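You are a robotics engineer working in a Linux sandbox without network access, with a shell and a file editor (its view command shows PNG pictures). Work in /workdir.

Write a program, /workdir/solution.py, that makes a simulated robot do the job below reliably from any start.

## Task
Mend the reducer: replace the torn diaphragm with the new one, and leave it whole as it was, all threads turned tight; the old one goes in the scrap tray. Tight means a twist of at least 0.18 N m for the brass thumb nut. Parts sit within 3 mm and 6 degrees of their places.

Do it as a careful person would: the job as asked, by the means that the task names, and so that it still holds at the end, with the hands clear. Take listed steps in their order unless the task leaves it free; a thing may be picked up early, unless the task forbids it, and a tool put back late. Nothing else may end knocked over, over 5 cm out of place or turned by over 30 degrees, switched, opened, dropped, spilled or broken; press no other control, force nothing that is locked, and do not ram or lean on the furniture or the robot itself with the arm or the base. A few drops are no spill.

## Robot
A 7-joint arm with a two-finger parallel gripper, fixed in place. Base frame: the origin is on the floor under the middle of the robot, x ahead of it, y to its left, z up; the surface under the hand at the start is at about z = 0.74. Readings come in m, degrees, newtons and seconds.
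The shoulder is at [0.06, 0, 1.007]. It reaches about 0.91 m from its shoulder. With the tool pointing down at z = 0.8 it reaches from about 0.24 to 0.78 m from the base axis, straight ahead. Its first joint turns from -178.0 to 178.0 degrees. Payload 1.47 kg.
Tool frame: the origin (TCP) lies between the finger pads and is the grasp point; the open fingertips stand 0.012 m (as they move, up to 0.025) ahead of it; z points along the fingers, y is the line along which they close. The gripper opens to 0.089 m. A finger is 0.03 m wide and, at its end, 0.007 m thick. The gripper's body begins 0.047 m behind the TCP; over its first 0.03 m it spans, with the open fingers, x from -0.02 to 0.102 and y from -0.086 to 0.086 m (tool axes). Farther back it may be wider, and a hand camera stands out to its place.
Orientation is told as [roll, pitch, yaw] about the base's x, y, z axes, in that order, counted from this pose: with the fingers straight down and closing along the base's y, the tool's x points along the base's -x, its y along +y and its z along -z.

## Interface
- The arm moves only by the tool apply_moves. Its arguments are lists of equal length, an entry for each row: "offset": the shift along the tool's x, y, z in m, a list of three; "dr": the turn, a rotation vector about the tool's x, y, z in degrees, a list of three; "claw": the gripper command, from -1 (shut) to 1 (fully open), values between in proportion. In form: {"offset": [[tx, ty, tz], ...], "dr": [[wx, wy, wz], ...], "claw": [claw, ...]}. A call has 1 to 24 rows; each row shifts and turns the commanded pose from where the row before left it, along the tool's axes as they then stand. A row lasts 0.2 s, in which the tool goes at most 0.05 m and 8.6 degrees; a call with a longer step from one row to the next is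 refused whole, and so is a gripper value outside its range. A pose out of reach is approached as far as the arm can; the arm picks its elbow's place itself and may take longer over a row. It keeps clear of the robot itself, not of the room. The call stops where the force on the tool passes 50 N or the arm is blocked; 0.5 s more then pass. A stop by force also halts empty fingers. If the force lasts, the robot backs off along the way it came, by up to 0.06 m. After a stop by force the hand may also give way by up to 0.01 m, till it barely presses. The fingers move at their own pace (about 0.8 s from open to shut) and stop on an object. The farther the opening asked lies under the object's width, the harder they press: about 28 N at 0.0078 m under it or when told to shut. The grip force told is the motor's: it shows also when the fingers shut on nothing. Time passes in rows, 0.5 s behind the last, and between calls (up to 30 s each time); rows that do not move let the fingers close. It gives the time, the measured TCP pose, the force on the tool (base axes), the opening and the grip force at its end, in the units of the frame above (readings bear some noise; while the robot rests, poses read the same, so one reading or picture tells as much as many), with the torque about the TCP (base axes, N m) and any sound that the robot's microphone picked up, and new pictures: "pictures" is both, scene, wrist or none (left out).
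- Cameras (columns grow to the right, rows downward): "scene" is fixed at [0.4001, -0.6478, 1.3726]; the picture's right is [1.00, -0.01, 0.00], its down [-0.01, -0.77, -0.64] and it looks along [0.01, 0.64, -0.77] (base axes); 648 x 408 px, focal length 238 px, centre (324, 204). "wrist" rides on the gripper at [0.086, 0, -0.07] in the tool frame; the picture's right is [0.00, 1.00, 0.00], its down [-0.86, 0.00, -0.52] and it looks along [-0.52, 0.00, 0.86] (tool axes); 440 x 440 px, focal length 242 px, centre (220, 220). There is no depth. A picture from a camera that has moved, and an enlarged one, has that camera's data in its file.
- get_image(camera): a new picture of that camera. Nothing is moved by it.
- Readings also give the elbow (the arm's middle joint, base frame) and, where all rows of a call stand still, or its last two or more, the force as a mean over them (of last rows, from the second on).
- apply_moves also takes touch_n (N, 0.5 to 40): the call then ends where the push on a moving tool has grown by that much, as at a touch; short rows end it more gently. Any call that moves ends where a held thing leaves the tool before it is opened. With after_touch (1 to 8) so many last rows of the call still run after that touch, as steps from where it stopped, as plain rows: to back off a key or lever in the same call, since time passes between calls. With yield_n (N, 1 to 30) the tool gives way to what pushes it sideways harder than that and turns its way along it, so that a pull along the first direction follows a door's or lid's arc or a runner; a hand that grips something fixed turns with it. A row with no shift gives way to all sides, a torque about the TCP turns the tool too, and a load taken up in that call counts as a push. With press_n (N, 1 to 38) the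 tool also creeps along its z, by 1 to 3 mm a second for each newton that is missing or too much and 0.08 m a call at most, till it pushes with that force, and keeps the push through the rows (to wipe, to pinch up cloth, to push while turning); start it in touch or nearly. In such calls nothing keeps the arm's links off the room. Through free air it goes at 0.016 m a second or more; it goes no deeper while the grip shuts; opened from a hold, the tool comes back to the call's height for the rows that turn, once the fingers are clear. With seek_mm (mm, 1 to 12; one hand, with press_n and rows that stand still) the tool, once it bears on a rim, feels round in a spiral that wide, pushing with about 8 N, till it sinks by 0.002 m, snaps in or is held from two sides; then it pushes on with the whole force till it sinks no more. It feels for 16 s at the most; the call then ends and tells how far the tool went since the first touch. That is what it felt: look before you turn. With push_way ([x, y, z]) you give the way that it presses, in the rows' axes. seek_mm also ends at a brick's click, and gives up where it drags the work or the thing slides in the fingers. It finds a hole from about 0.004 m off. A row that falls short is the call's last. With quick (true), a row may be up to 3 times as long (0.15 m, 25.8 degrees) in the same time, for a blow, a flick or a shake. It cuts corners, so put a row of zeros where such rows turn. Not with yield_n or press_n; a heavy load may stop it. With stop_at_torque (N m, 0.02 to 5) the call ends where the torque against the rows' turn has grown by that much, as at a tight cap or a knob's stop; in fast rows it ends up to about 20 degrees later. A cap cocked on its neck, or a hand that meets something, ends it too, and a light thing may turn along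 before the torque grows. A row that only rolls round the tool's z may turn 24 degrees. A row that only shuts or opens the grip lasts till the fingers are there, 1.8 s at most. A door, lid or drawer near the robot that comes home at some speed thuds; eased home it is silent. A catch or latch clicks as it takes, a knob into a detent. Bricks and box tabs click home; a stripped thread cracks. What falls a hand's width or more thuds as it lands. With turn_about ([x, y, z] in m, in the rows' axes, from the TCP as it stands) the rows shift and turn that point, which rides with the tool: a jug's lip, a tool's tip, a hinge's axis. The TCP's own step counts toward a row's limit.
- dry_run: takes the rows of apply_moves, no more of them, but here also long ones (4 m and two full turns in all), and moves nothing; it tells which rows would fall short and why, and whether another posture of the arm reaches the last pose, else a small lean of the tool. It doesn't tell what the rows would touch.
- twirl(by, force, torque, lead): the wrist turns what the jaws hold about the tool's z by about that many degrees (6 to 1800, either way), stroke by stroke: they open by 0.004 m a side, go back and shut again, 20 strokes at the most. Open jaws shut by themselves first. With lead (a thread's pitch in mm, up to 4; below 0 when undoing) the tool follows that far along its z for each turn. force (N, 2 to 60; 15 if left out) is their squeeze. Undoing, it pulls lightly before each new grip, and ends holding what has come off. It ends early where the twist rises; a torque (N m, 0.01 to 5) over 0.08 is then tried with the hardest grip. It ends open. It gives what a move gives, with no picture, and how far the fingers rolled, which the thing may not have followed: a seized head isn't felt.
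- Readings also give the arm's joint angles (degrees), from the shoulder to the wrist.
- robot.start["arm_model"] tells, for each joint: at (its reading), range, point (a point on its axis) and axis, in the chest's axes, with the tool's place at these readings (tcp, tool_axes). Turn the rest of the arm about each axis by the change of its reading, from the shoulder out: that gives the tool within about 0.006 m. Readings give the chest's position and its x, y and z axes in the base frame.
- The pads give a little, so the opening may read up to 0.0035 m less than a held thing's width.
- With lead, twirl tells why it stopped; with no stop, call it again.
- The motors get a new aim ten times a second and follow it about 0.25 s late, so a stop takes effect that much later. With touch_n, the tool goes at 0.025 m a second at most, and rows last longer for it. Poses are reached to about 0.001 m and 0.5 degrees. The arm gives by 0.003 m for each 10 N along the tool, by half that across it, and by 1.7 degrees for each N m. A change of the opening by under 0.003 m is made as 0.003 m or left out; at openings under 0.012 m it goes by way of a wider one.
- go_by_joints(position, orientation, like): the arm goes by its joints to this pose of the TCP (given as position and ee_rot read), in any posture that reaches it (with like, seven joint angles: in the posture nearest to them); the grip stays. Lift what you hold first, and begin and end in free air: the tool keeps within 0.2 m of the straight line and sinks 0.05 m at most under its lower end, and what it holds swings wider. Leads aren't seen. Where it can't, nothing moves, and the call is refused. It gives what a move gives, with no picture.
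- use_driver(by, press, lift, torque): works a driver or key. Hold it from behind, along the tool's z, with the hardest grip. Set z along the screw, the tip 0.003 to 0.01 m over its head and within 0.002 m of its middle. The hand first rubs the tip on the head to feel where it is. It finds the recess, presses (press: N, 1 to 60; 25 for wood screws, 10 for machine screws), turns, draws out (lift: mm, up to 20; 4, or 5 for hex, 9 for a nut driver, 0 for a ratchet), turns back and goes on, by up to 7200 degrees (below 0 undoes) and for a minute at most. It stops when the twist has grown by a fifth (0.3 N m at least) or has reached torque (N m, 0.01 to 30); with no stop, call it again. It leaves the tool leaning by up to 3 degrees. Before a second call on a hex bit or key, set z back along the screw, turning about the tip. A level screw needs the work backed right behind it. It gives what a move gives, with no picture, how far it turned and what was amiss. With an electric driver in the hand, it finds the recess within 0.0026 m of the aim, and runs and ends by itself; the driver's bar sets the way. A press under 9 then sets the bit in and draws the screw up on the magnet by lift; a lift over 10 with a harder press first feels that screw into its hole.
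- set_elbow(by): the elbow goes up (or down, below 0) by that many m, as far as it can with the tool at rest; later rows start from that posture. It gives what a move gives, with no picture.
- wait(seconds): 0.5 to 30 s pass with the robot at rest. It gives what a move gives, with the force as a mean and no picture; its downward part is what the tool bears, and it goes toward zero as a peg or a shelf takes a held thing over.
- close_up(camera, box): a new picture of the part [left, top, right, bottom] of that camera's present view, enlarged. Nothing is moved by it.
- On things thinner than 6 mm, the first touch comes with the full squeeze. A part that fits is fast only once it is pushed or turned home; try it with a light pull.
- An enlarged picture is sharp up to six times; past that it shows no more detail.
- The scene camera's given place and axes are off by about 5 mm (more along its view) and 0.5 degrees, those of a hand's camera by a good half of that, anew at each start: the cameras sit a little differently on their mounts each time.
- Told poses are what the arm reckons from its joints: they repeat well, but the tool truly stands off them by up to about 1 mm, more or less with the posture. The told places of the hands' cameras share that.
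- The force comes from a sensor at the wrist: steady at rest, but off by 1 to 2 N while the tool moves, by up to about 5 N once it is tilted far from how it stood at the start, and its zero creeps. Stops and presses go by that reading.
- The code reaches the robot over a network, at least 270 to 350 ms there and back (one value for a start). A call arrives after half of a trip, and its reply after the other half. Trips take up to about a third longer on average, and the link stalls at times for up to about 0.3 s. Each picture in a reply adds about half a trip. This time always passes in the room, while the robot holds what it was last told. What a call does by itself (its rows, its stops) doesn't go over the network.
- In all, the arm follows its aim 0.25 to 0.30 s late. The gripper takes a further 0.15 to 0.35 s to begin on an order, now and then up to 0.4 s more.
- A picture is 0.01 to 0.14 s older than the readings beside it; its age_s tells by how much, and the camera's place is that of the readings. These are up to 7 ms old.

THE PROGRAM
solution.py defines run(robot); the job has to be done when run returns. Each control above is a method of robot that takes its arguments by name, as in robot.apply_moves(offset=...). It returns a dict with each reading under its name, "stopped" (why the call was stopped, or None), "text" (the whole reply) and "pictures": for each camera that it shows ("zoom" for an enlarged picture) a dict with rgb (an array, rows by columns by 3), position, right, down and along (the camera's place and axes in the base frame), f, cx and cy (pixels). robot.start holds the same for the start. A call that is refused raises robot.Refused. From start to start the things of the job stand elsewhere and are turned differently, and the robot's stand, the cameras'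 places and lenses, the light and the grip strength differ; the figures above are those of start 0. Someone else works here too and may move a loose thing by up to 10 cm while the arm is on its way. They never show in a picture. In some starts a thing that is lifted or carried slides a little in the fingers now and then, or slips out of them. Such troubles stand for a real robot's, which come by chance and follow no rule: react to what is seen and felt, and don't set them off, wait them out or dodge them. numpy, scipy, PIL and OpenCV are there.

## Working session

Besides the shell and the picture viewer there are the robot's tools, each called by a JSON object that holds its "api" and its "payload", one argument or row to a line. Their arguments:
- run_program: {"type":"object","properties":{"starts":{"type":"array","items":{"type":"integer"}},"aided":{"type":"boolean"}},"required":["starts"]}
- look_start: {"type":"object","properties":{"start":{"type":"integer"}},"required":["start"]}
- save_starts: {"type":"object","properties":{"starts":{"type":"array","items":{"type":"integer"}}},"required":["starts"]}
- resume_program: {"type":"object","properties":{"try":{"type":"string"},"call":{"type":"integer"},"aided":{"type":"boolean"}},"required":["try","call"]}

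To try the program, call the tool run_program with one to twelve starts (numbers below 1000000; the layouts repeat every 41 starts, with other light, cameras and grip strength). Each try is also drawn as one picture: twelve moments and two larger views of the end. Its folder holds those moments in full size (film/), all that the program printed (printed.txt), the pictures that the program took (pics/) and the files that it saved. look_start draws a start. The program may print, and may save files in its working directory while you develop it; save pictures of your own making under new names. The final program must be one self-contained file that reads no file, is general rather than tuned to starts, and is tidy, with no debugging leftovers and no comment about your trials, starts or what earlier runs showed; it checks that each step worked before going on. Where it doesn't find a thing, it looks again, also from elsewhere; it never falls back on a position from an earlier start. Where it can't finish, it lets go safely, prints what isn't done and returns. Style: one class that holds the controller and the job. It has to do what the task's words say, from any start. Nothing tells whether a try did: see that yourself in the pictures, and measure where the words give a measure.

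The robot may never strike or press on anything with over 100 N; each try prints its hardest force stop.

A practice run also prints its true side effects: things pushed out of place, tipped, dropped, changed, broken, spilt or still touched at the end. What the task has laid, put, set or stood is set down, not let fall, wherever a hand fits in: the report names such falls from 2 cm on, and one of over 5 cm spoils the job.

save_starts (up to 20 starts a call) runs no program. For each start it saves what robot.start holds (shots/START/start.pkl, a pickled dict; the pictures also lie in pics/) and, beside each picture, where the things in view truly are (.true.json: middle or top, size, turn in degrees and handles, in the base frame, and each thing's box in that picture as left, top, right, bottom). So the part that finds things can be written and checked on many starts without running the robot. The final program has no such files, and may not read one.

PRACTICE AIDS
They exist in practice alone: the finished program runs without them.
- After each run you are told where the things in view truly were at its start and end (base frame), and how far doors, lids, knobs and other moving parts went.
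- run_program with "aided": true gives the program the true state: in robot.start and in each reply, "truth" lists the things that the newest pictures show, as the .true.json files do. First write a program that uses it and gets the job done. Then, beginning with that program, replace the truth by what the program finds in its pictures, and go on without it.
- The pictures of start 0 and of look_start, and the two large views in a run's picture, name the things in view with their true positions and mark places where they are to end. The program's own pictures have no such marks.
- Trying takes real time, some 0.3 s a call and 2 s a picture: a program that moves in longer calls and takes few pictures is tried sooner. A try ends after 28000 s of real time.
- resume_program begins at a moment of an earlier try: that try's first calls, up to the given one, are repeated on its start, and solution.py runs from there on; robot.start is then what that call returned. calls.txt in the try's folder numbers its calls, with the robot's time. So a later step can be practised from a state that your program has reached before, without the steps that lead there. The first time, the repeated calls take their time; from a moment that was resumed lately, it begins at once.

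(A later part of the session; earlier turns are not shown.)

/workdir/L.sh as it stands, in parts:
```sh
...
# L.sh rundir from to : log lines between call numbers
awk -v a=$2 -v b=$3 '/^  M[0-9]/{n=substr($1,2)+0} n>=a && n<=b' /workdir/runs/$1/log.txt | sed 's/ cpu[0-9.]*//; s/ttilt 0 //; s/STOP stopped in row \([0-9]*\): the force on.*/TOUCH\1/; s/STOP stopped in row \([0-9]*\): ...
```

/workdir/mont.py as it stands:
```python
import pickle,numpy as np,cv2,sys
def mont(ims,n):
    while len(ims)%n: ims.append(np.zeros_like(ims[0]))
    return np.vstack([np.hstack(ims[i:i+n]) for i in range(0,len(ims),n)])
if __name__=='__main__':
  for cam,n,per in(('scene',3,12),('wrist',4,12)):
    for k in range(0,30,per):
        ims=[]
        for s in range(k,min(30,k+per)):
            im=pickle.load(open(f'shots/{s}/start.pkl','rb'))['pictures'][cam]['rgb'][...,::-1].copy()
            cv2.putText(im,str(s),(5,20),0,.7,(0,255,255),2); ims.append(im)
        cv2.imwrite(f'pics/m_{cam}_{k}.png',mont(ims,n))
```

```bash
cd /workdir && grep -H "SLIP" runs/016*/log.txt runs/017*/log.txt | cut -c6-200; grep -B7 -A12 SLIP runs/017_start7/log.txt | cut -c1-200; echo; grep -B9 -A2 SLIP runs/017_start10/log.txt | cut -c1-200
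```

```text
016_start0/log.txt:SLIP new diaphragm at [0.7, 0.1, 87.0] ERR [0.7, -1.0, 25.9] yaw 0.1 ttilt 6 z[0.793, 0.833]
016_start1/log.txt:SLIP spring seat at [-204.7, -174.8, 88.5] ERR [0.1, 4.2, 89.4] ttilt 0 z[0.74, 0.755]
016_start3/log.txt:SLIP left thumb nut at [-30.7, 52.6, 127.6] ERR [1.1, 0.2, 57.0] ttilt 0 z[0.81, 0.835]
016_start3/log.txt:SLIP cover at [0.9, -0.7, 128.1] ERR [1.4, 7.3, 59.5] yaw -17.9 ttilt 8 z[0.797, 0.876]
017_start10/log.txt:SLIP left thumb nut at [-92.1, 86.1, 127.1] ERR [210.3, -40.3, 127.1] ttilt 0 z[0.74, 0.765]
017_start7/log.txt:SLIP right thumb nut at [-89.5, -203.5, 126.8] ERR [14.7, 27.6, 126.0] ttilt 90 z[0.737, 0.768]
017_start9/log.txt:SLIP new diaphragm at [-0.0, 0.6, 75.7] ERR [-0.6, 3.2, 7.5] yaw -3.8 ttilt 7 z[0.797, 0.84]
017_start9/log.txt:SLIP new diaphragm at [-28.5, -3.4, 126.8] ERR [3.4, -8.3, 68.6] yaw -4.6 ttilt 0 z[0.798, 0.82]
017_start9/log.txt:SLIP cover at [-194.9, -43.0, 69.3] ERR [-0.2, -2.3, 69.6] yaw -4.7 ttilt 0 z[0.74, 0.795]
  M214 t483 swing<turn_nut p[0.629, 0.1479, 0.8454] r[0.1, -0.1, -30.5] F[-0.6, 0.2, -0.3] Mz0.00 w0.0257 g28 j[40, -27, -118]  
  M215 t485 comes_off<unscrew p[0.6288, 0.1479, 0.8468] r[0.1, -0.1, -30.5] F[-0.7, 0.2, -0.3] Mz0.00 w0.0257 g28 j[40, -26, -118]  
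  M216 t487 comes_off<unscrew p[0.6288, 0.1479, 0.8491] r[0.1, 0.0, -30.5] F[-0.7, 0.3, -0.5] Mz0.00 w0.0257 g28 j[40, -26, -118]  
  M217 t490 comes_off<unscrew p[0.6287, 0.1479, 0.8511] r[0.1, 0.0, -30.5] F[-0.8, 0.1, -0.1] Mz0.01 w0.0257 g27 j[40, -26, -118]  
  M218 t491 travel<set_down p[0.6295, 0.1475, 0.9002] r[-0.1, 0.2, -30.5] F[-0.4, 0.4, -0.3] Mz0.00 w0.0257 g28 j[42, -23, -120]  
  M219 t496 travel<set_down p[0.5704, -0.0044, 0.8991] r[-0.2, 0.1, -170.6] F[-0.6, 0.2, 0.4] Mz0.00 w0.0000 g20 j[19, -4, -6] STOP stopped in row 18: the held thing left the tool; the command EXTRA {
  M220 t500 lose_load<check_load p[0.5704, -0.0044, 0.8991] r[-0.2, 0.1, -170.6] F[-0.5, 0.1, 0.2] Mz0.00 w0.0000 g20 j[19, -4, -6]  
SLIP right thumb nut at [-89.5, -203.5, 126.8] ERR [14.7, 27.6, 126.0] ttilt 90 z[0.737, 0.768]
SETBACK the right thumb nut slipped out of the fingers call 221
  M222 t502 travel<choose_place p[0.5619, -0.0153, 0.9482] r[-0.1, 10.1, 178.2] F[-0.5, 0.1, 0.8] Mz0.01 w0.0888 g0 j[18, 0, 0]  
  M224 t504 travel<choose_place p[0.4414, 0.0289, 0.9472] r[0.1, 9.8, -175.9] F[-1.1, 0.2, 0.6] Mz-0.01 w0.0888 g0 j[17, 9, -7]  
  M226 t506 travel<locate p[0.5328, -0.0047, 0.9753] r[-0.1, 20.0, 179.6] F[-0.5, 0.1, 0.4] Mz0.00 w0.0888 g0 j[16, 6, -5]  
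  M228 t509 travel<measure p[0.5157, -0.0292, 0.8948] r[-0.1, 20.0, 176.0] F[-0.9, 0.0, 0.4] Mz0.00 w0.0888 g0 j[15, 5, -3]  
F39 measure nut sh 0.67 p[557.8, -32.4, 739.2] tilt 0.0 ERR [-2.3, 1.4, -1.3] ttilt 90 z[0.737, 0.768] cpu0.1
  M230 t512 travel<measure p[0.558, -0.0325, 0.8925] r[0.4, 0.1, 176.4] F[-0.9, 0.1, 0.5] Mz0.02 w0.0356 g0 j[16, -4, 3]  
  M231 t516 travel<measure p[0.5585, -0.031, 0.8037] r[0.4, 0.1, 176.4] F[-0.9, 0.1, 0.6] Mz0.01 w0.0353 g0 j[14, -8, 6]  
F40 measure nut sh 0.45 p[555.9, -30.7, 739.5] tilt 4.2 ERR [-3.5, 2.5, -1.1] ttilt 90 z[0.737, 0.768] cpu0.2
F41 measure nut sh 0.42 p[556.2, -30.8, 739.3] tilt 0.0 ERR [-4.0, 3.0, -1.2] ttilt 90 z[0.737, 0.768] cpu0.1
STEP remove cover call 232 t 516.3
  M233 t519 travel<choose_place p[0.5578, -0.0321, 0.893] r[0.4, 0.2, 176.4] F[-1.0, 0.0, 0.4] Mz0.00 w0.0356 g0 j[15, -4, 3]  

  M140 t307 wind<unscrew p[0.6301, 0.0511, 0.8438] r[0.0, 0.0, 50.2] F[0.1, 0.9, 0.7] Mz0.00 w0.0327 g0 j[-15, 9, 128]  
  M141 t308 grip<unscrew p[0.6299, 0.0512, 0.8439] r[0.0, 0.0, 50.2] F[-0.5, 1.2, 0.9] Mz-0.01 w0.0247 g28 j[-15, 9, 128]  
  M142 t312 swing<turn_nut p[0.6302, 0.0515, 0.8461] r[0.2, -0.2, -39.6] F[0.2, 1.2, 0.0] Mz0.00 w0.0247 g28 j[32, -19, -122]  
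  M143 t314 comes_off<unscrew p[0.6302, 0.0516, 0.8477] r[0.2, -0.2, -39.6] F[0.5, 1.3, -0.1] Mz0.00 w0.0247 g28 j[32, -19, -122]  
  M144 t316 comes_off<unscrew p[0.63, 0.0516, 0.8503] r[0.2, -0.2, -39.6] F[0.4, 1.0, -0.1] Mz-0.01 w0.0247 g28 j[32, -19, -122]  
  M145 t318 comes_off<unscrew p[0.6299, 0.0515, 0.852] r[0.2, -0.2, -39.6] F[0.5, 1.0, -0.4] Mz0.00 w0.0247 g28 j[32, -19, -122]  
  M146 t320 travel<set_down p[0.6299, 0.0516, 0.9004] r[0.2, -0.2, -39.6] F[0.3, 1.2, -0.3] Mz0.00 w0.0247 g28 j[34, -16, -124]  
  M147 t323 travel<set_down p[0.5685, 0.087, 0.9] r[0.0, -0.4, -99.2] F[0.5, 1.0, 0.9] Mz0.00 w0.0000 g23 j[27, -8, -65] STOP stopped in row 8: the held thing left the tool; the commande EXTRA {'heard
  M148 t326 lose_load<check_load p[0.5686, 0.087, 0.9001] r[0.0, -0.4, -99.1] F[0.4, 1.1, 0.8] Mz0.00 w0.0000 g22 j[27, -8, -65]  EXTRA {'heard': 'thud, thud'}
SLIP left thumb nut at [-92.1, 86.1, 127.1] ERR [210.3, -40.3, 127.1] ttilt 0 z[0.74, 0.765]
SETBACK the left thumb nut slipped out of the fingers call 149
  M150 t330 travel<choose_place p[0.4964, 0.1241, 0.9475] r[-0.3, 10.0, -164.5] F[0.2, 1.4, 0.5] Mz-0.05 w0.0889 g0 j[28, 6, -4]  
```

View /workdir/runs/017_start10/film.png

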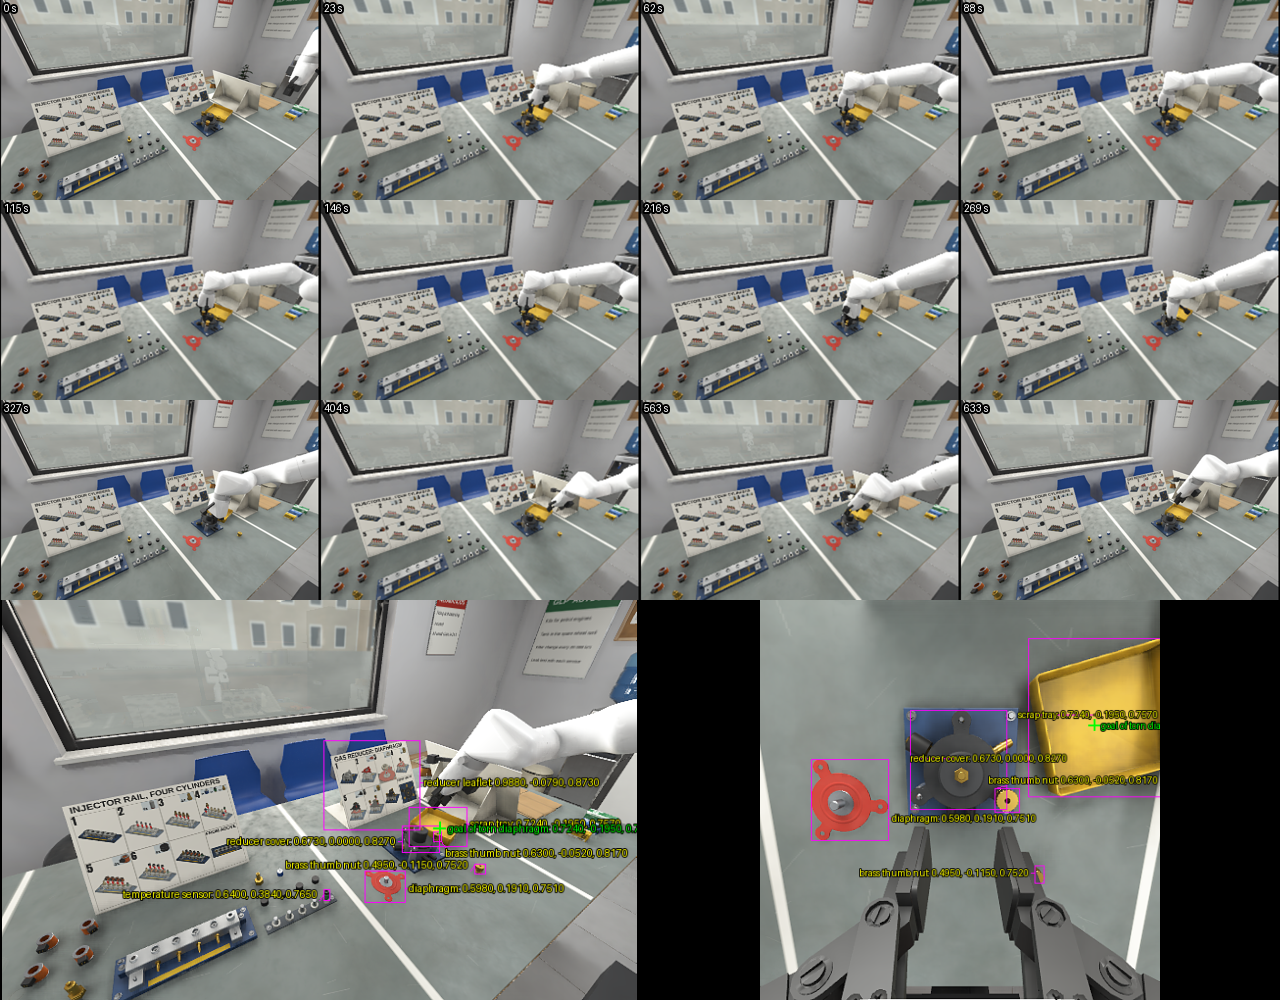

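```bash
cd /workdir && grep -A42 "STEP remove spring call" runs/017_start14/log.txt | sed 's/ cpu[0-9.]*//; s/, /,/g; s/^  //; s/\([^0-9]\)0\./\1./g' | cut -c1-180; cat off.py t_map.py v.py m.py
```

```text
STEP remove spring call 250 t 555.6
M251 t558 travel<choose_place p[.4605,.0035,.8944] r[-.2,-.2,-179.3] F[.6,.2,-.1] Mz.00 w.0575 g0 j[-8,-1,0]  
M252 t560 travel<choose_place p[.4182,-.1153,.9498] r[-.1,9.9,162.1] F[.1,.2,.1] Mz.01 w.0883 g0 j[-14,-8,6]  
M254 t563 travel<measure p[.6163,-.0009,.9324] r[.1,19.9,179.9] F[.0,.0,.3] Mz.02 w.0883 g0 j[-7,1,-1]  
F50 measure spring sh 1.00 p[659.9,-1.5,812.0] tilt .0 ERR [.9,-1.5,2.0] ttilt 0 z[.81,.84]
M256 t565 travel<measure p[.6602,-.0019,.8944] r[-.1,.2,179.9] F[.3,.0,.0] Mz.01 w.0368 g0 j[-7,4,-2]  
M257 t567 travel<measure p[.66,-.0013,.882] r[-.1,.2,179.9] F[.3,.1,.2] Mz.02 w.0368 g0 j[-7,4,-2]  
F51 measure spring sh .93 p[660.0,-1.0,812.7] tilt .6 ERR [.9,-1.2,2.7] ttilt 0 z[.81,.84]
F52 measure spring sh .72 p[659.9,-1.2,812.6] tilt .0 ERR [.9,-1.2,2.6] ttilt 0 z[.81,.84]
M259 t570 reach_down<pick p[.6599,-.0014,.8447] r[-.1,.2,179.9] F[.4,.1,.2] Mz.01 w.0368 g0 j[-6,4,-2]  
M260 t572 grip<pick p[.66,-.0013,.8447] r[-.1,.2,179.9] F[.3,.1,.1] Mz.01 w.0281 g28 j[-6,4,-2]  
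M261 t573 feel<pick p[.66,-.0013,.8447] r[-.1,.2,179.9] F[.5,.0,.2] Mz.01 w.0281 g28 j[-6,4,-2]  
M262 t576 pick<remove p[.6593,-.0015,.8485] r[-.1,.2,179.9] F[.4,.0,-.3] Mz.01 w.0281 g28 j[-6,4,-2]  
M263 t578 pick<remove p[.6598,-.0017,.8521] r[-.1,.2,179.9] F[.3,-.1,-.4] Mz.01 w.0281 g28 j[-6,4,-2]  
M264 t580 pick<remove p[.6597,-.0013,.8562] r[-.1,.2,179.9] F[.3,.1,-.3] Mz.01 w.0281 g28 j[-6,4,-2]  
M265 t583 pick<remove p[.6601,-.0011,.8609] r[-.1,.2,179.9] F[.3,.0,-.4] Mz.01 w.0281 g28 j[-6,4,-2]  
M266 t585 pick<remove p[.6595,-.0014,.9014] r[-.1,.3,179.9] F[.4,.1,-.2] Mz.01 w.0281 g28 j[-7,3,-2]  
M267 t588 travel<set_down p[.4266,-.1219,.9015] r[.2,.1,161.8] F[.9,.1,.0] Mz.01 w.0281 g28 j[-15,-4,3]  
M268 t593 travel<set_down p[.4258,-.1211,.7947] r[.4,.1,161.8] F[.3,.0,-.1] Mz.02 w.0281 g28 j[-16,1,0]  
F53 check_grip spring sh .99 p[425.2,-120.8,762.9] tilt .5 ERR [.4,-.6,1.9] ttilt 1 z[.761,.791] band [-.7,-.3,13.8] d [-.6,-.3,-.2] rot [-.0,.3,.0]
M270 t596 set_down<park p[.4261,-.1213,.785] r[-.3,.1,161.8] F[.3,.0,.7] Mz.01 w.0281 g28 j[-15,3,-2] STOP stopped in row 4: the force on the tool changed by as much a 
SETBACK something is in the way under the spring call 270
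M271 t598 travel<choose_place p[.4257,-.1212,.9016] r[-.4,.1,161.9] F[.4,.1,-.3] Mz.01 w.0281 g28 j[-15,-3,2]  
M272 t600 travel<choose_place p[.3342,-.0908,.956] r[.2,9.8,161.5] F[.4,-.1,.1] Mz.01 w.0281 g28 j[-10,-9,8]  
M274 t602 travel<set_down p[.4227,-.1173,.9009] r[-.1,.3,161.9] F[.4,-.1,.1] Mz.02 w.0281 g28 j[-14,-4,3]  
M275 t607 travel<set_down p[.4204,-.1162,.7952] r[-.3,.0,161.9] F[.3,-.1,-.1] Mz.02 w.0281 g27 j[-15,1,-1]  
F54 check_grip spring sh 1.00 p[420.3,-115.8,763.2] tilt .4 ERR [.4,-.7,1.2] ttilt 0 z[.761,.792] band [-.3,-.2,14.0] d [.4,.1,.2] rot [-.0,.3,.0]
M277 t610 set_down<park p[.4213,-.1166,.7828] r[-.3,.0,162.3] F[.3,-.1,1.0] Mz.01 w.0281 g27 j[-14,2,-2] STOP stopped in row 4: the force on the tool changed by as much a 
M278 t612 travel<choose_place p[.4216,-.1165,.9012] r[.0,-.1,162.3] F[.6,-.2,-.4] Mz.02 w.0281 g28 j[-14,-4,3]  
M279 t614 travel<choose_place p[.3285,-.087,.9566] r[-.2,9.8,161.8] F[.0,-.1,-.4] Mz.02 w.0281 g28 j[-9,-9,7]  
M281 t616 travel<set_down p[.4225,-.1167,.9016] r[.0,-.2,162.2] F[.3,-.3,-.5] Mz.01 w.0281 g28 j[-14,-3,3]  
M282 t622 travel<set_down p[.4202,-.1171,.7953] r[.1,-.1,162.2] F[.2,-.1,-.2] Mz.01 w.0281 g28 j[-14,0,0]  
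F55 check_grip spring sh 1.00 p[419.8,-116.7,763.3] tilt .5 ERR [.9,-.4,1.3] ttilt 0 z[.762,.792] band [-.6,-.3,14.0] d [-.3,-.1,-.0] rot [-.0,.2,.0]
M284 t624 set_down<park p[.4209,-.1167,.7827] r[-.2,-.5,162.2] F[.4,-.3,.3] Mz.02 w.0281 g28 j[-14,2,-2] STOP stopped in row 4: the force on the tool changed by as much a 
M285 t626 travel<choose_place p[.4214,-.1168,.9013] r[-.3,-.5,162.2] F[.4,-.2,-.1] Mz.01 w.0281 g28 j[-14,-3,2]  
M286 t628 travel<choose_place p[.3287,-.0872,.9563] r[.2,9.8,162.3] F[.6,-.4,.1] Mz.02 w.0281 g28 j[-9,-8,7]  
M288 t631 travel<set_down p[.422,-.1168,.9014] r[-.2,-.5,162.2] F[.2,-.1,-.4] Mz.02 w.0281 g28 j[-14,-3,2]  
M289 t636 travel<set_down p[.4207,-.117,.7952] r[-.1,-.5,162.2] F[.1,-.6,-.4] Mz.01 w.0281 g28 j[-14,1,-1]  
F56 check_grip spring sh 1.00 p[420.3,-116.5,762.9] tilt .2 ERR [1.3,-.0,1.9] ttilt 0 z[.761,.791] band [-.5,-.4,14.3] d [.1,-.0,.2] rot [.0,.2,-.0]
M291 t638 set_down<park p[.4216,-.1174,.7829] r[-.2,-.5,162.2] F[.4,.1,.4] Mz.02 w.0281 g28 j[-14,2,-2] STOP stopped in row 4: the force on the tool changed by as much a 
M292 t641 travel<choose_place p[.422,-.1165,.9013] r[-.2,-.5,162.2] F[.5,-.1,-.2] Mz.01 w.0281 g28 j[-13,-3,2]  
M293 t642 travel<choose_place p[.3286,-.0875,.9559] r[.1,9.9,162.0] F[.7,-.1,-.4] Mz.02 w.0281 g27 j[-9,-8,7]  
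M295 t645 travel<set_down p[.4221,-.117,.9025] r[-.4,-.5,162.0] F[.3,-.2,-.3] Mz.01 w.0281 g28 j[-13,-3,2]  
import numpy as np,cv2,pickle,json,glob
src=''.join(open(f).read() for f in sorted(glob.glob('/workdir/src/[a-y]_*.py')))
exec(src)
def blank():
    J=ReducerJob.__new__(ReducerJob); J.mount=np.zeros(7); J.held=None; J.bench=.74; J.shoulder=np.array([.06,0,1.007]); J.parts=[]; J.white_balance=np.ones(3,np.float32); J.opening=.0887; J.tool=np.eye(4); return J
def load(J,f,opening=.0887):
    d=pickle.load(open(f,'rb')); T=np.eye(4); T[:3,:3]=d['R']; T[:3,3]=d['p']; J.tool=T; J.opening=d.get('w',opening)
    return J.make_view(d['pic']),d.get('truth')
def mk(kind,colour='brass',pose=None): return Record(kind=kind,shape=SHAPES[kind],colour=colour,pose=pose,name=kind)
def draw(J,v,part,pose,sc=2,txt=''):
    im=cv2.resize(np.clip(v.rgb,0,255).astype(np.uint8)[...,::-1].copy(),None,fx=sc,fy=sc,interpolation=cv2.INTER_CUBIC)
    p,t=J.outline(part.shape,pose,v,part.kind=='spring')
    for q in J.project(v,J.apply(pose,p)): cv2.circle(im,tuple(np.round(((q+.5)*sc-.5)*8).astype(int)),8,(0,255,0),-1,cv2.LINE_AA,3)
    cv2.putText(im,txt,(4,16),0,.55,(0,255,255),1,cv2.LINE_AA)
    return im
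from mont import mont
np.set_printoptions(precision=4,suppress=True,linewidth=150)
def loadF(run,k):
    d=pickle.load(open(f'/workdir/runs/{run}/F{k:03d}.pkl','rb')); vs=[]
    for v in d['views']:
        v=Record(**v); v.rgb=cv2.imdecode(v.rgb,1).astype(np.float32)/.8
        if v.load: v.load=(SHAPES[d['kind']] if abs(v.load[0]['height']-SHAPES[d['kind']].height)<1e-4 else Record(**v.load[0]),v.load[1])
        vs.append(v)
    d['views']=vs; d['part']=mk(d['kind'],d['colour'],d['pose']); return Record(**d)
from off import *
ims=[]
for s in (0,8,15,5,27,3):
    J=blank(); J.bare=None; v,tr=load(J,f'runs/011_start{s}/v1.pkl')
    nuts=[t['centre'] for t in tr if 'thumb' in t['name']]; c=np.append(np.mean(nuts,0)[:2],.74)
    P,C,S=J.plan_view(v,c,.25,.005); bc=np.median(C[S],0); J.white_balance=bc.mean()/bc
    v,tr=load(J,f'runs/011_start{s}/v1.pkl')
    J.base=J.nut_triangle(v,c+[.02,.01,0]); t=J.tray_in(v)
    print(s,J.base[:3,3]-c,None if t is None else t[:3,3],[x['top'] for x in tr if 'scrap'==x['name']])
    J.map_bench(v); ims.append(cv2.resize(J.plan_view(v,J.base[:3,3],.45,.005)[1][...,::-1].clip(0,255).astype(np.uint8),None,fx=1.5,fy=1.5))
    v,tr=load(J,f'runs/011_start{s}/v0.pkl'); J.map_bench(v)
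    im=np.dstack([J.bare*200]*3).astype(np.uint8)
    for k in ['cover']+['nut']*3+['spring','seat']:
        p=mk(k)
        try: p.pose=p.place=J.free_place(p); J.parts.append(p)
        except Trouble as e: print(e); continue
        cv2.circle(im,tuple(((p.pose[:2,3]-J.ground[0,0,:2])/.005).astype(int)),int(p.shape.radius/.005),(0,0,255),-1)
    ims.append(cv2.resize(im,None,fx=1.5,fy=1.5))
cv2.imwrite('pics/a.png',mont(ims,6))
import sys
from off import *
J=blank(); ims=[]; sc=float(sys.argv[1]); n=int(sys.argv[2])
for a in sys.argv[3:]:
    if not a.isdigit(): run_=a; continue
    d=loadF(run_,int(a))
    for v in d.views: ims.append(draw(J,v,d.part,d.pose,sc,f'{run_[9:]} F{a} {d.share:.2f}'))
cv2.imwrite('pics/a.png',mont(ims,n))
import sys,cv2,numpy as np
from mont import mont
out,n,sc=sys.argv[1],int(sys.argv[2]),float(sys.argv[3])
ims=[]
for f in sys.argv[4:]:
    im=cv2.imread(f); im=cv2.resize(im,None,fx=sc,fy=sc,interpolation=cv2.INTER_CUBIC)
    if ims and im.shape!=ims[0].shape: im=cv2.resize(im,ims[0].shape[1::-1])
    cv2.putText(im,f.split('/')[-1][:-4],(5,15),0,.5,(0,255,255),1); ims.append(im)
cv2.imwrite(out,mont(ims,n))
```

```bash
cd /workdir && grep -A45 "STEP scrap" runs/017_start8/log.txt | sed 's/ cpu[0-9.]*//; s/, /,/g; s/^  //; s/\([^0-9]\)0\./\1./g' | cut -c1-170 | tail -28; ls runs/017_start11/pics | tail -5
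```

```text
M380 t833 travel<set_down p[-.0039,-.6916,.899] r[-.3,4.8,84.3] F[.8,-1.2,1.3] Mz-.01 w.0095 g27 j[-10,8,-3]  
M381 t838 travel<set_down p[-.0035,-.6904,.7933] r[.2,3.9,84.4] F[.5,-1.0,.5] Mz-.01 w.0095 g28 j[-10,9,-4]  
F67 check_grip diaphragm sh .32 p[-1.2,-691.2,763.5] tilt 2.4 ERR [-.4,1.7,-1.0] yaw -.2 ttilt 3 z[.76,.789] band [-.1,-2.4,16.8] d [.1,-2.4,-.2] rot [.2,-2.0,.1]
M383 t840 set_down<scrap p[-.0036,-.6904,.779] r[.0,4.3,84.8] F[.6,-1.2,.7] Mz-.01 w.0095 g28 j[-10,10,-5]  
M384 t842 set_down<scrap p[-.0035,-.6903,.777] r[.0,4.2,84.8] F[.8,-1.8,1.4] Mz.00 w.0095 g28 j[-10,10,-5] STOP stopped in row 6: the force on the tool changed by as much
M385 t844 release<set_down p[-.0037,-.6903,.777] r[.0,4.2,84.8] F[.9,-1.4,1.0] Mz-.02 w.0235 g0 j[-10,10,-5]  
M386 t847 travel<measure p[-.0026,-.6898,.8921] r[.0,4.2,84.8] F[.9,-1.2,1.1] Mz-.01 w.0235 g0 j[-11,9,-4]  
M387 t848 travel<measure p[.0003,-.6473,.8949] r[-.1,20.3,84.6] F[.5,-1.2,.9] Mz-.03 w.0887 g0 j[-12,10,-6]  
F68 measure diaphragm sh .69 p[-6.2,-692.4,744.0] tilt .0 ERR [-.3,-1.3,.0] yaw -.3 ttilt 0 z[.744,.766]
M389 t852 travel<measure p[-.0062,-.6913,.8924] r[.4,4.0,84.3] F[.6,-1.1,1.0] Mz-.01 w.0235 g0 j[-12,9,-3]  
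M390 t857 travel<measure p[-.0053,-.6911,.807] r[-.2,3.9,84.6] F[1.1,-1.6,.9] Mz-.01 w.0235 g0 j[-11,11,-5]  
F69 measure diaphragm sh .71 p[-6.0,-692.4,743.6] tilt .3 ERR [-.3,-1.1,-.5] yaw -.3 ttilt 0 z[.744,.766]
F70 measure diaphragm sh .71 p[-6.1,-692.4,743.6] tilt .0 ERR [-.3,-1.1,-.4] yaw -.3 ttilt 0 z[.744,.766]
STEP refit new diaphragm call 391 t 856.7
M392 t860 travel<locate p[-.0061,-.6912,.8924] r[-.1,3.9,84.6] F[.5,-1.1,.6] Mz.00 w.0235 g0 j[-12,10,-4]  
M393 t864 travel<locate p[.3861,-.6336,.9762] r[.0,20.2,117.4] F[.7,-1.1,.7] Mz.00 w.0887 g0 j[-2,1,-1]  
M395 t867 travel<measure p[.3638,-.5124,.8951] r[.0,20.1,120.4] F[.4,-1.3,1.1] Mz.02 w.0887 g0 j[-2,1,0]  
F71 measure diaphragm sh .72 p[383.4,-551.7,739.5] tilt .0 ERR [-.4,-1.5,-.5] yaw -.2 ttilt 0 z[.74,.762]
M397 t871 travel<measure p[.3836,-.5522,.8913] r[-.1,-.2,120.8] F[.3,-1.1,1.1] Mz.00 w.0231 g0 j[-2,1,-1]  
M398 t875 travel<measure p[.3827,-.5514,.8008] r[.0,.0,120.3] F[.8,-.8,.9] Mz.00 w.0231 g0 j[0,0,0]  
F72 measure diaphragm sh .70 p[383.5,-551.6,739.6] tilt .1 ERR [-.4,-1.4,-.4] yaw -.2 ttilt 0 z[.74,.762]
F73 measure diaphragm sh .71 p[383.5,-551.6,739.6] tilt .0 ERR [-.4,-1.4,-.4] yaw -.2 ttilt 0 z[.74,.762]
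M400 t879 reach_down<pick p[.3842,-.552,.7691] r[.0,.1,120.3] F[.6,-1.4,1.1] Mz.00 w.0231 g0 j[0,0,0]  
M401 t880 grip<pick p[.3842,-.5519,.769] r[.0,.1,120.3] F[.3,-1.5,1.1] Mz.00 w.0133 g4 j[0,0,0]  
M402 t883 travel<insert p[.3842,-.5524,.8964] r[.0,.1,120.3] F[.5,-1.2,.6] Mz.00 w.0122 g4 j[-1,1,0]  
M403 t885 travel<insert p[.1993,-.659,.8958] r[.0,-.1,68.0] F[1.0,-.8,.7] Mz-.01 w.0122 g3 j[-13,10,29]  
M404 t888 travel<insert p[.199,-.6603,.8555] r[.1,-.1,68.1] F[.8,-1.2,.3] Mz.00 w.0122 g2 j[-13,11,28]  
F74 check_grip diaphragm sh .42 p[198.5,-659.1,826.1] tilt .2 ERR [-1.1,-1.9,.1] yaw -1.9 ttilt 0 z[.826,.849] band [-.9,.9,16.4] d [-.3,.9,.0] rot [-.0,.3,1.5]
022_zoom.png
025_wrist.json
025_wrist.png
027_wrist.json
027_wrist.png
```

```bash
cd /workdir && python3 v.py 1 4 017_start14 51 53 && python3 m.py pics/b.png 2 1.2 runs/017_start11/pics/025_wrist.png runs/017_start11/pics/027_wrist.png; grep -E "^F|STEP|SETB" runs/017_start14/log.txt | sed -n '/STEP remove spring seat/,$p' | sed 's/ cpu[0-9.]*//; s/, /,/g; s/^  //; s/\([^0-9]\)0\./\1./g' | cut -c1-120 | head -50
```

```text
STEP remove spring seat call 309 t 668.9
F61 measure seat sh .59 p[662.6,-1.2,810.6] tilt .0 ERR [240.6,114.8,71.1] ttilt 0 z[.74,.755]
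F62 measure seat sh .18 p[888.7,-208.7,742.1] tilt .0 ERR [474.6,33.7,2.6] ttilt 0 z[.74,.755]
F63 measure seat sh .15 p[556.7,304.5,752.4] tilt .0 ERR [330.1,293.2,12.9] ttilt 0 z[.74,.755]
F64 measure seat sh .13 p[560.1,-292.3,742.5] tilt .0 ERR [210.5,-76.6,3.0] ttilt 0 z[.74,.755]
F65 measure seat sh .16 p[523.3,305.1,752.5] tilt .0 ERR [310.9,301.5,13.0] ttilt 0 z[.74,.755]
F66 measure seat sh .24 p[915.6,-112.6,752.8] tilt .0 ERR [488.6,70.3,13.3] ttilt 0 z[.74,.755]
F67 measure seat sh .19 p[591.4,304.6,752.2] tilt .0 ERR [351.9,285.9,12.7] ttilt 0 z[.74,.755]
F68 measure seat sh .24 p[877.3,-213.8,742.4] tilt .0 ERR [464.9,26.3,2.9] ttilt 0 z[.74,.755]
F69 measure seat sh .17 p[553.6,305.1,752.4] tilt .0 ERR [326.8,296.4,12.9] ttilt 0 z[.74,.755]
F70 measure seat sh .06 p[415.8,-282.9,742.4] tilt .0 ERR [102.2,-132.2,2.9] ttilt 0 z[.74,.755]
F71 measure seat sh .09 p[369.1,-310.3,752.2] tilt .0 ERR [96.0,-177.0,12.7] ttilt 0 z[.74,.755]
F72 measure seat sh .17 p[373.6,306.3,752.7] tilt .0 ERR [257.7,338.0,13.2] ttilt 0 z[.74,.755]
F73 measure seat sh .10 p[350.3,-310.9,752.2] tilt .0 ERR [94.9,-184.7,12.7] ttilt 0 z[.74,.755]
F74 measure seat sh .04 p[403.1,-60.6,752.4] tilt .0 ERR [-29.2,50.7,12.9] ttilt 0 z[.74,.755]
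F75 measure seat sh .38 p[982.6,15.3,742.9] tilt .0 ERR [564.4,114.1,3.4] ttilt 0 z[.74,.755]
F76 measure seat sh .15 p[569.1,305.2,752.6] tilt .0 ERR [343.5,284.7,13.1] ttilt 0 z[.74,.755]
F77 measure seat sh .16 p[791.3,304.1,752.6] tilt .0 ERR [499.8,251.2,13.1] ttilt 0 z[.74,.755]
F78 measure seat sh .04 p[407.3,79.3,742.3] tilt .0 ERR [23.5,194.4,2.8] ttilt 0 z[.74,.755]
F79 measure seat sh .01 p[414.5,120.6,742.3] tilt .0 ERR [61.4,228.6,2.8] ttilt 0 z[.74,.755]
F80 measure seat sh .06 p[395.5,13.2,752.4] tilt .0 ERR [-18.5,130.6,12.9] ttilt 0 z[.74,.755]
F81 measure seat sh .38 p[928.5,-95.6,752.4] tilt .0 ERR [501.0,77.6,12.9] ttilt 0 z[.74,.755]
F82 measure seat sh .16 p[639.3,304.7,752.7] tilt .0 ERR [389.4,269.5,13.2] ttilt 0 z[.74,.755]
F83 measure seat sh .14 p[564.3,304.4,752.5] tilt .0 ERR [336.2,289.8,13.0] ttilt 0 z[.74,.755]
F84 measure seat sh .17 p[522.2,304.5,752.6] tilt .0 ERR [309.3,302.1,13.1] ttilt 0 z[.74,.755]
F85 measure seat sh .15 p[506.7,304.7,752.4] tilt .0 ERR [311.0,295.7,12.9] ttilt 0 z[.74,.755]
F86 measure seat sh .09 p[556.8,-284.0,742.4] tilt .0 ERR [202.2,-74.4,2.9] ttilt 0 z[.74,.755]
F87 measure seat sh .16 p[618.4,-314.0,752.4] tilt .0 ERR [268.3,-75.9,12.9] ttilt 0 z[.74,.755]
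F88 measure seat sh .12 p[525.9,-311.8,752.6] tilt .0 ERR [194.9,-105.5,13.1] ttilt 0 z[.74,.755]
F89 measure seat sh .13 p[496.6,-310.9,742.0] tilt .0 ERR [174.2,-114.9,2.5] ttilt 0 z[.74,.755]
SETBACK the spring seat was not found call 385
F90 measure seat sh .58 p[662.6,-1.3,810.7] tilt .0 ERR [240.5,114.8,71.2] ttilt 0 z[.74,.755]
F91 measure seat sh .18 p[888.4,-208.5,741.8] tilt .0 ERR [474.4,31.3,2.3] ttilt 0 z[.74,.755]
F92 measure seat sh .16 p[570.2,304.5,752.4] tilt .0 ERR [339.9,288.5,12.9] ttilt 0 z[.74,.755]
F93 measure seat sh .13 p[559.7,-292.4,742.5] tilt .0 ERR [210.3,-76.4,3.0] ttilt 0 z[.74,.755]
F94 measure seat sh .15 p[524.6,304.9,752.4] tilt .0 ERR [311.4,301.1,12.9] ttilt 0 z[.74,.755]
F95 measure seat sh .15 p[615.7,304.0,742.7] tilt .0 ERR [364.9,284.1,3.2] ttilt 0 z[.74,.755]
F96 measure seat sh .23 p[876.7,-214.2,742.2] tilt .0 ERR [464.6,23.4,2.7] ttilt 0 z[.74,.755]
F97 measure seat sh .17 p[592.0,304.1,752.4] tilt .0 ERR [355.4,281.1,12.9] ttilt 0 z[.74,.755]
F98 measure seat sh .15 p[540.1,305.3,752.6] tilt .0 ERR [320.4,297.9,13.1] ttilt 0 z[.74,.755]
F99 measure seat sh .11 p[403.5,-311.1,752.1] tilt .0 ERR [116.0,-158.0,12.6] ttilt 0 z[.74,.755]
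F100 measure seat sh .16 p[373.2,306.3,752.6] tilt .0 ERR [258.0,337.8,13.1] ttilt 0 z[.74,.755]
F101 measure seat sh .12 p[368.2,-310.6,752.3] tilt .0 ERR [99.8,-175.6,12.8] ttilt 0 z[.74,.755]
F102 measure seat sh .17 p[350.4,306.5,752.5] tilt .0 ERR [264.1,337.5,13.0] ttilt 0 z[.74,.755]
F103 measure seat sh .05 p[404.3,-61.8,752.4] tilt .0 ERR [-27.2,50.1,12.9] ttilt 0 z[.74,.755]
F104 measure seat sh .15 p[721.6,303.8,752.4] tilt .0 ERR [444.8,261.2,12.9] ttilt 0 z[.74,.755]
F105 measure seat sh .16 p[582.6,305.0,742.5] tilt .0 ERR [345.7,289.0,3.0] ttilt 0 z[.74,.755]
F106 measure seat sh .34 p[980.9,38.3,742.6] tilt .0 ERR [566.0,125.9,3.1] ttilt 0 z[.74,.755]
F107 measure seat sh .05 p[406.7,78.3,742.3] tilt .0 ERR [23.5,193.5,2.8] ttilt 0 z[.74,.755]
F108 measure seat sh .26 p[935.3,-45.6,752.3] tilt .0 ERR [508.1,101.2,12.8] ttilt 0 z[.74,.755]
```

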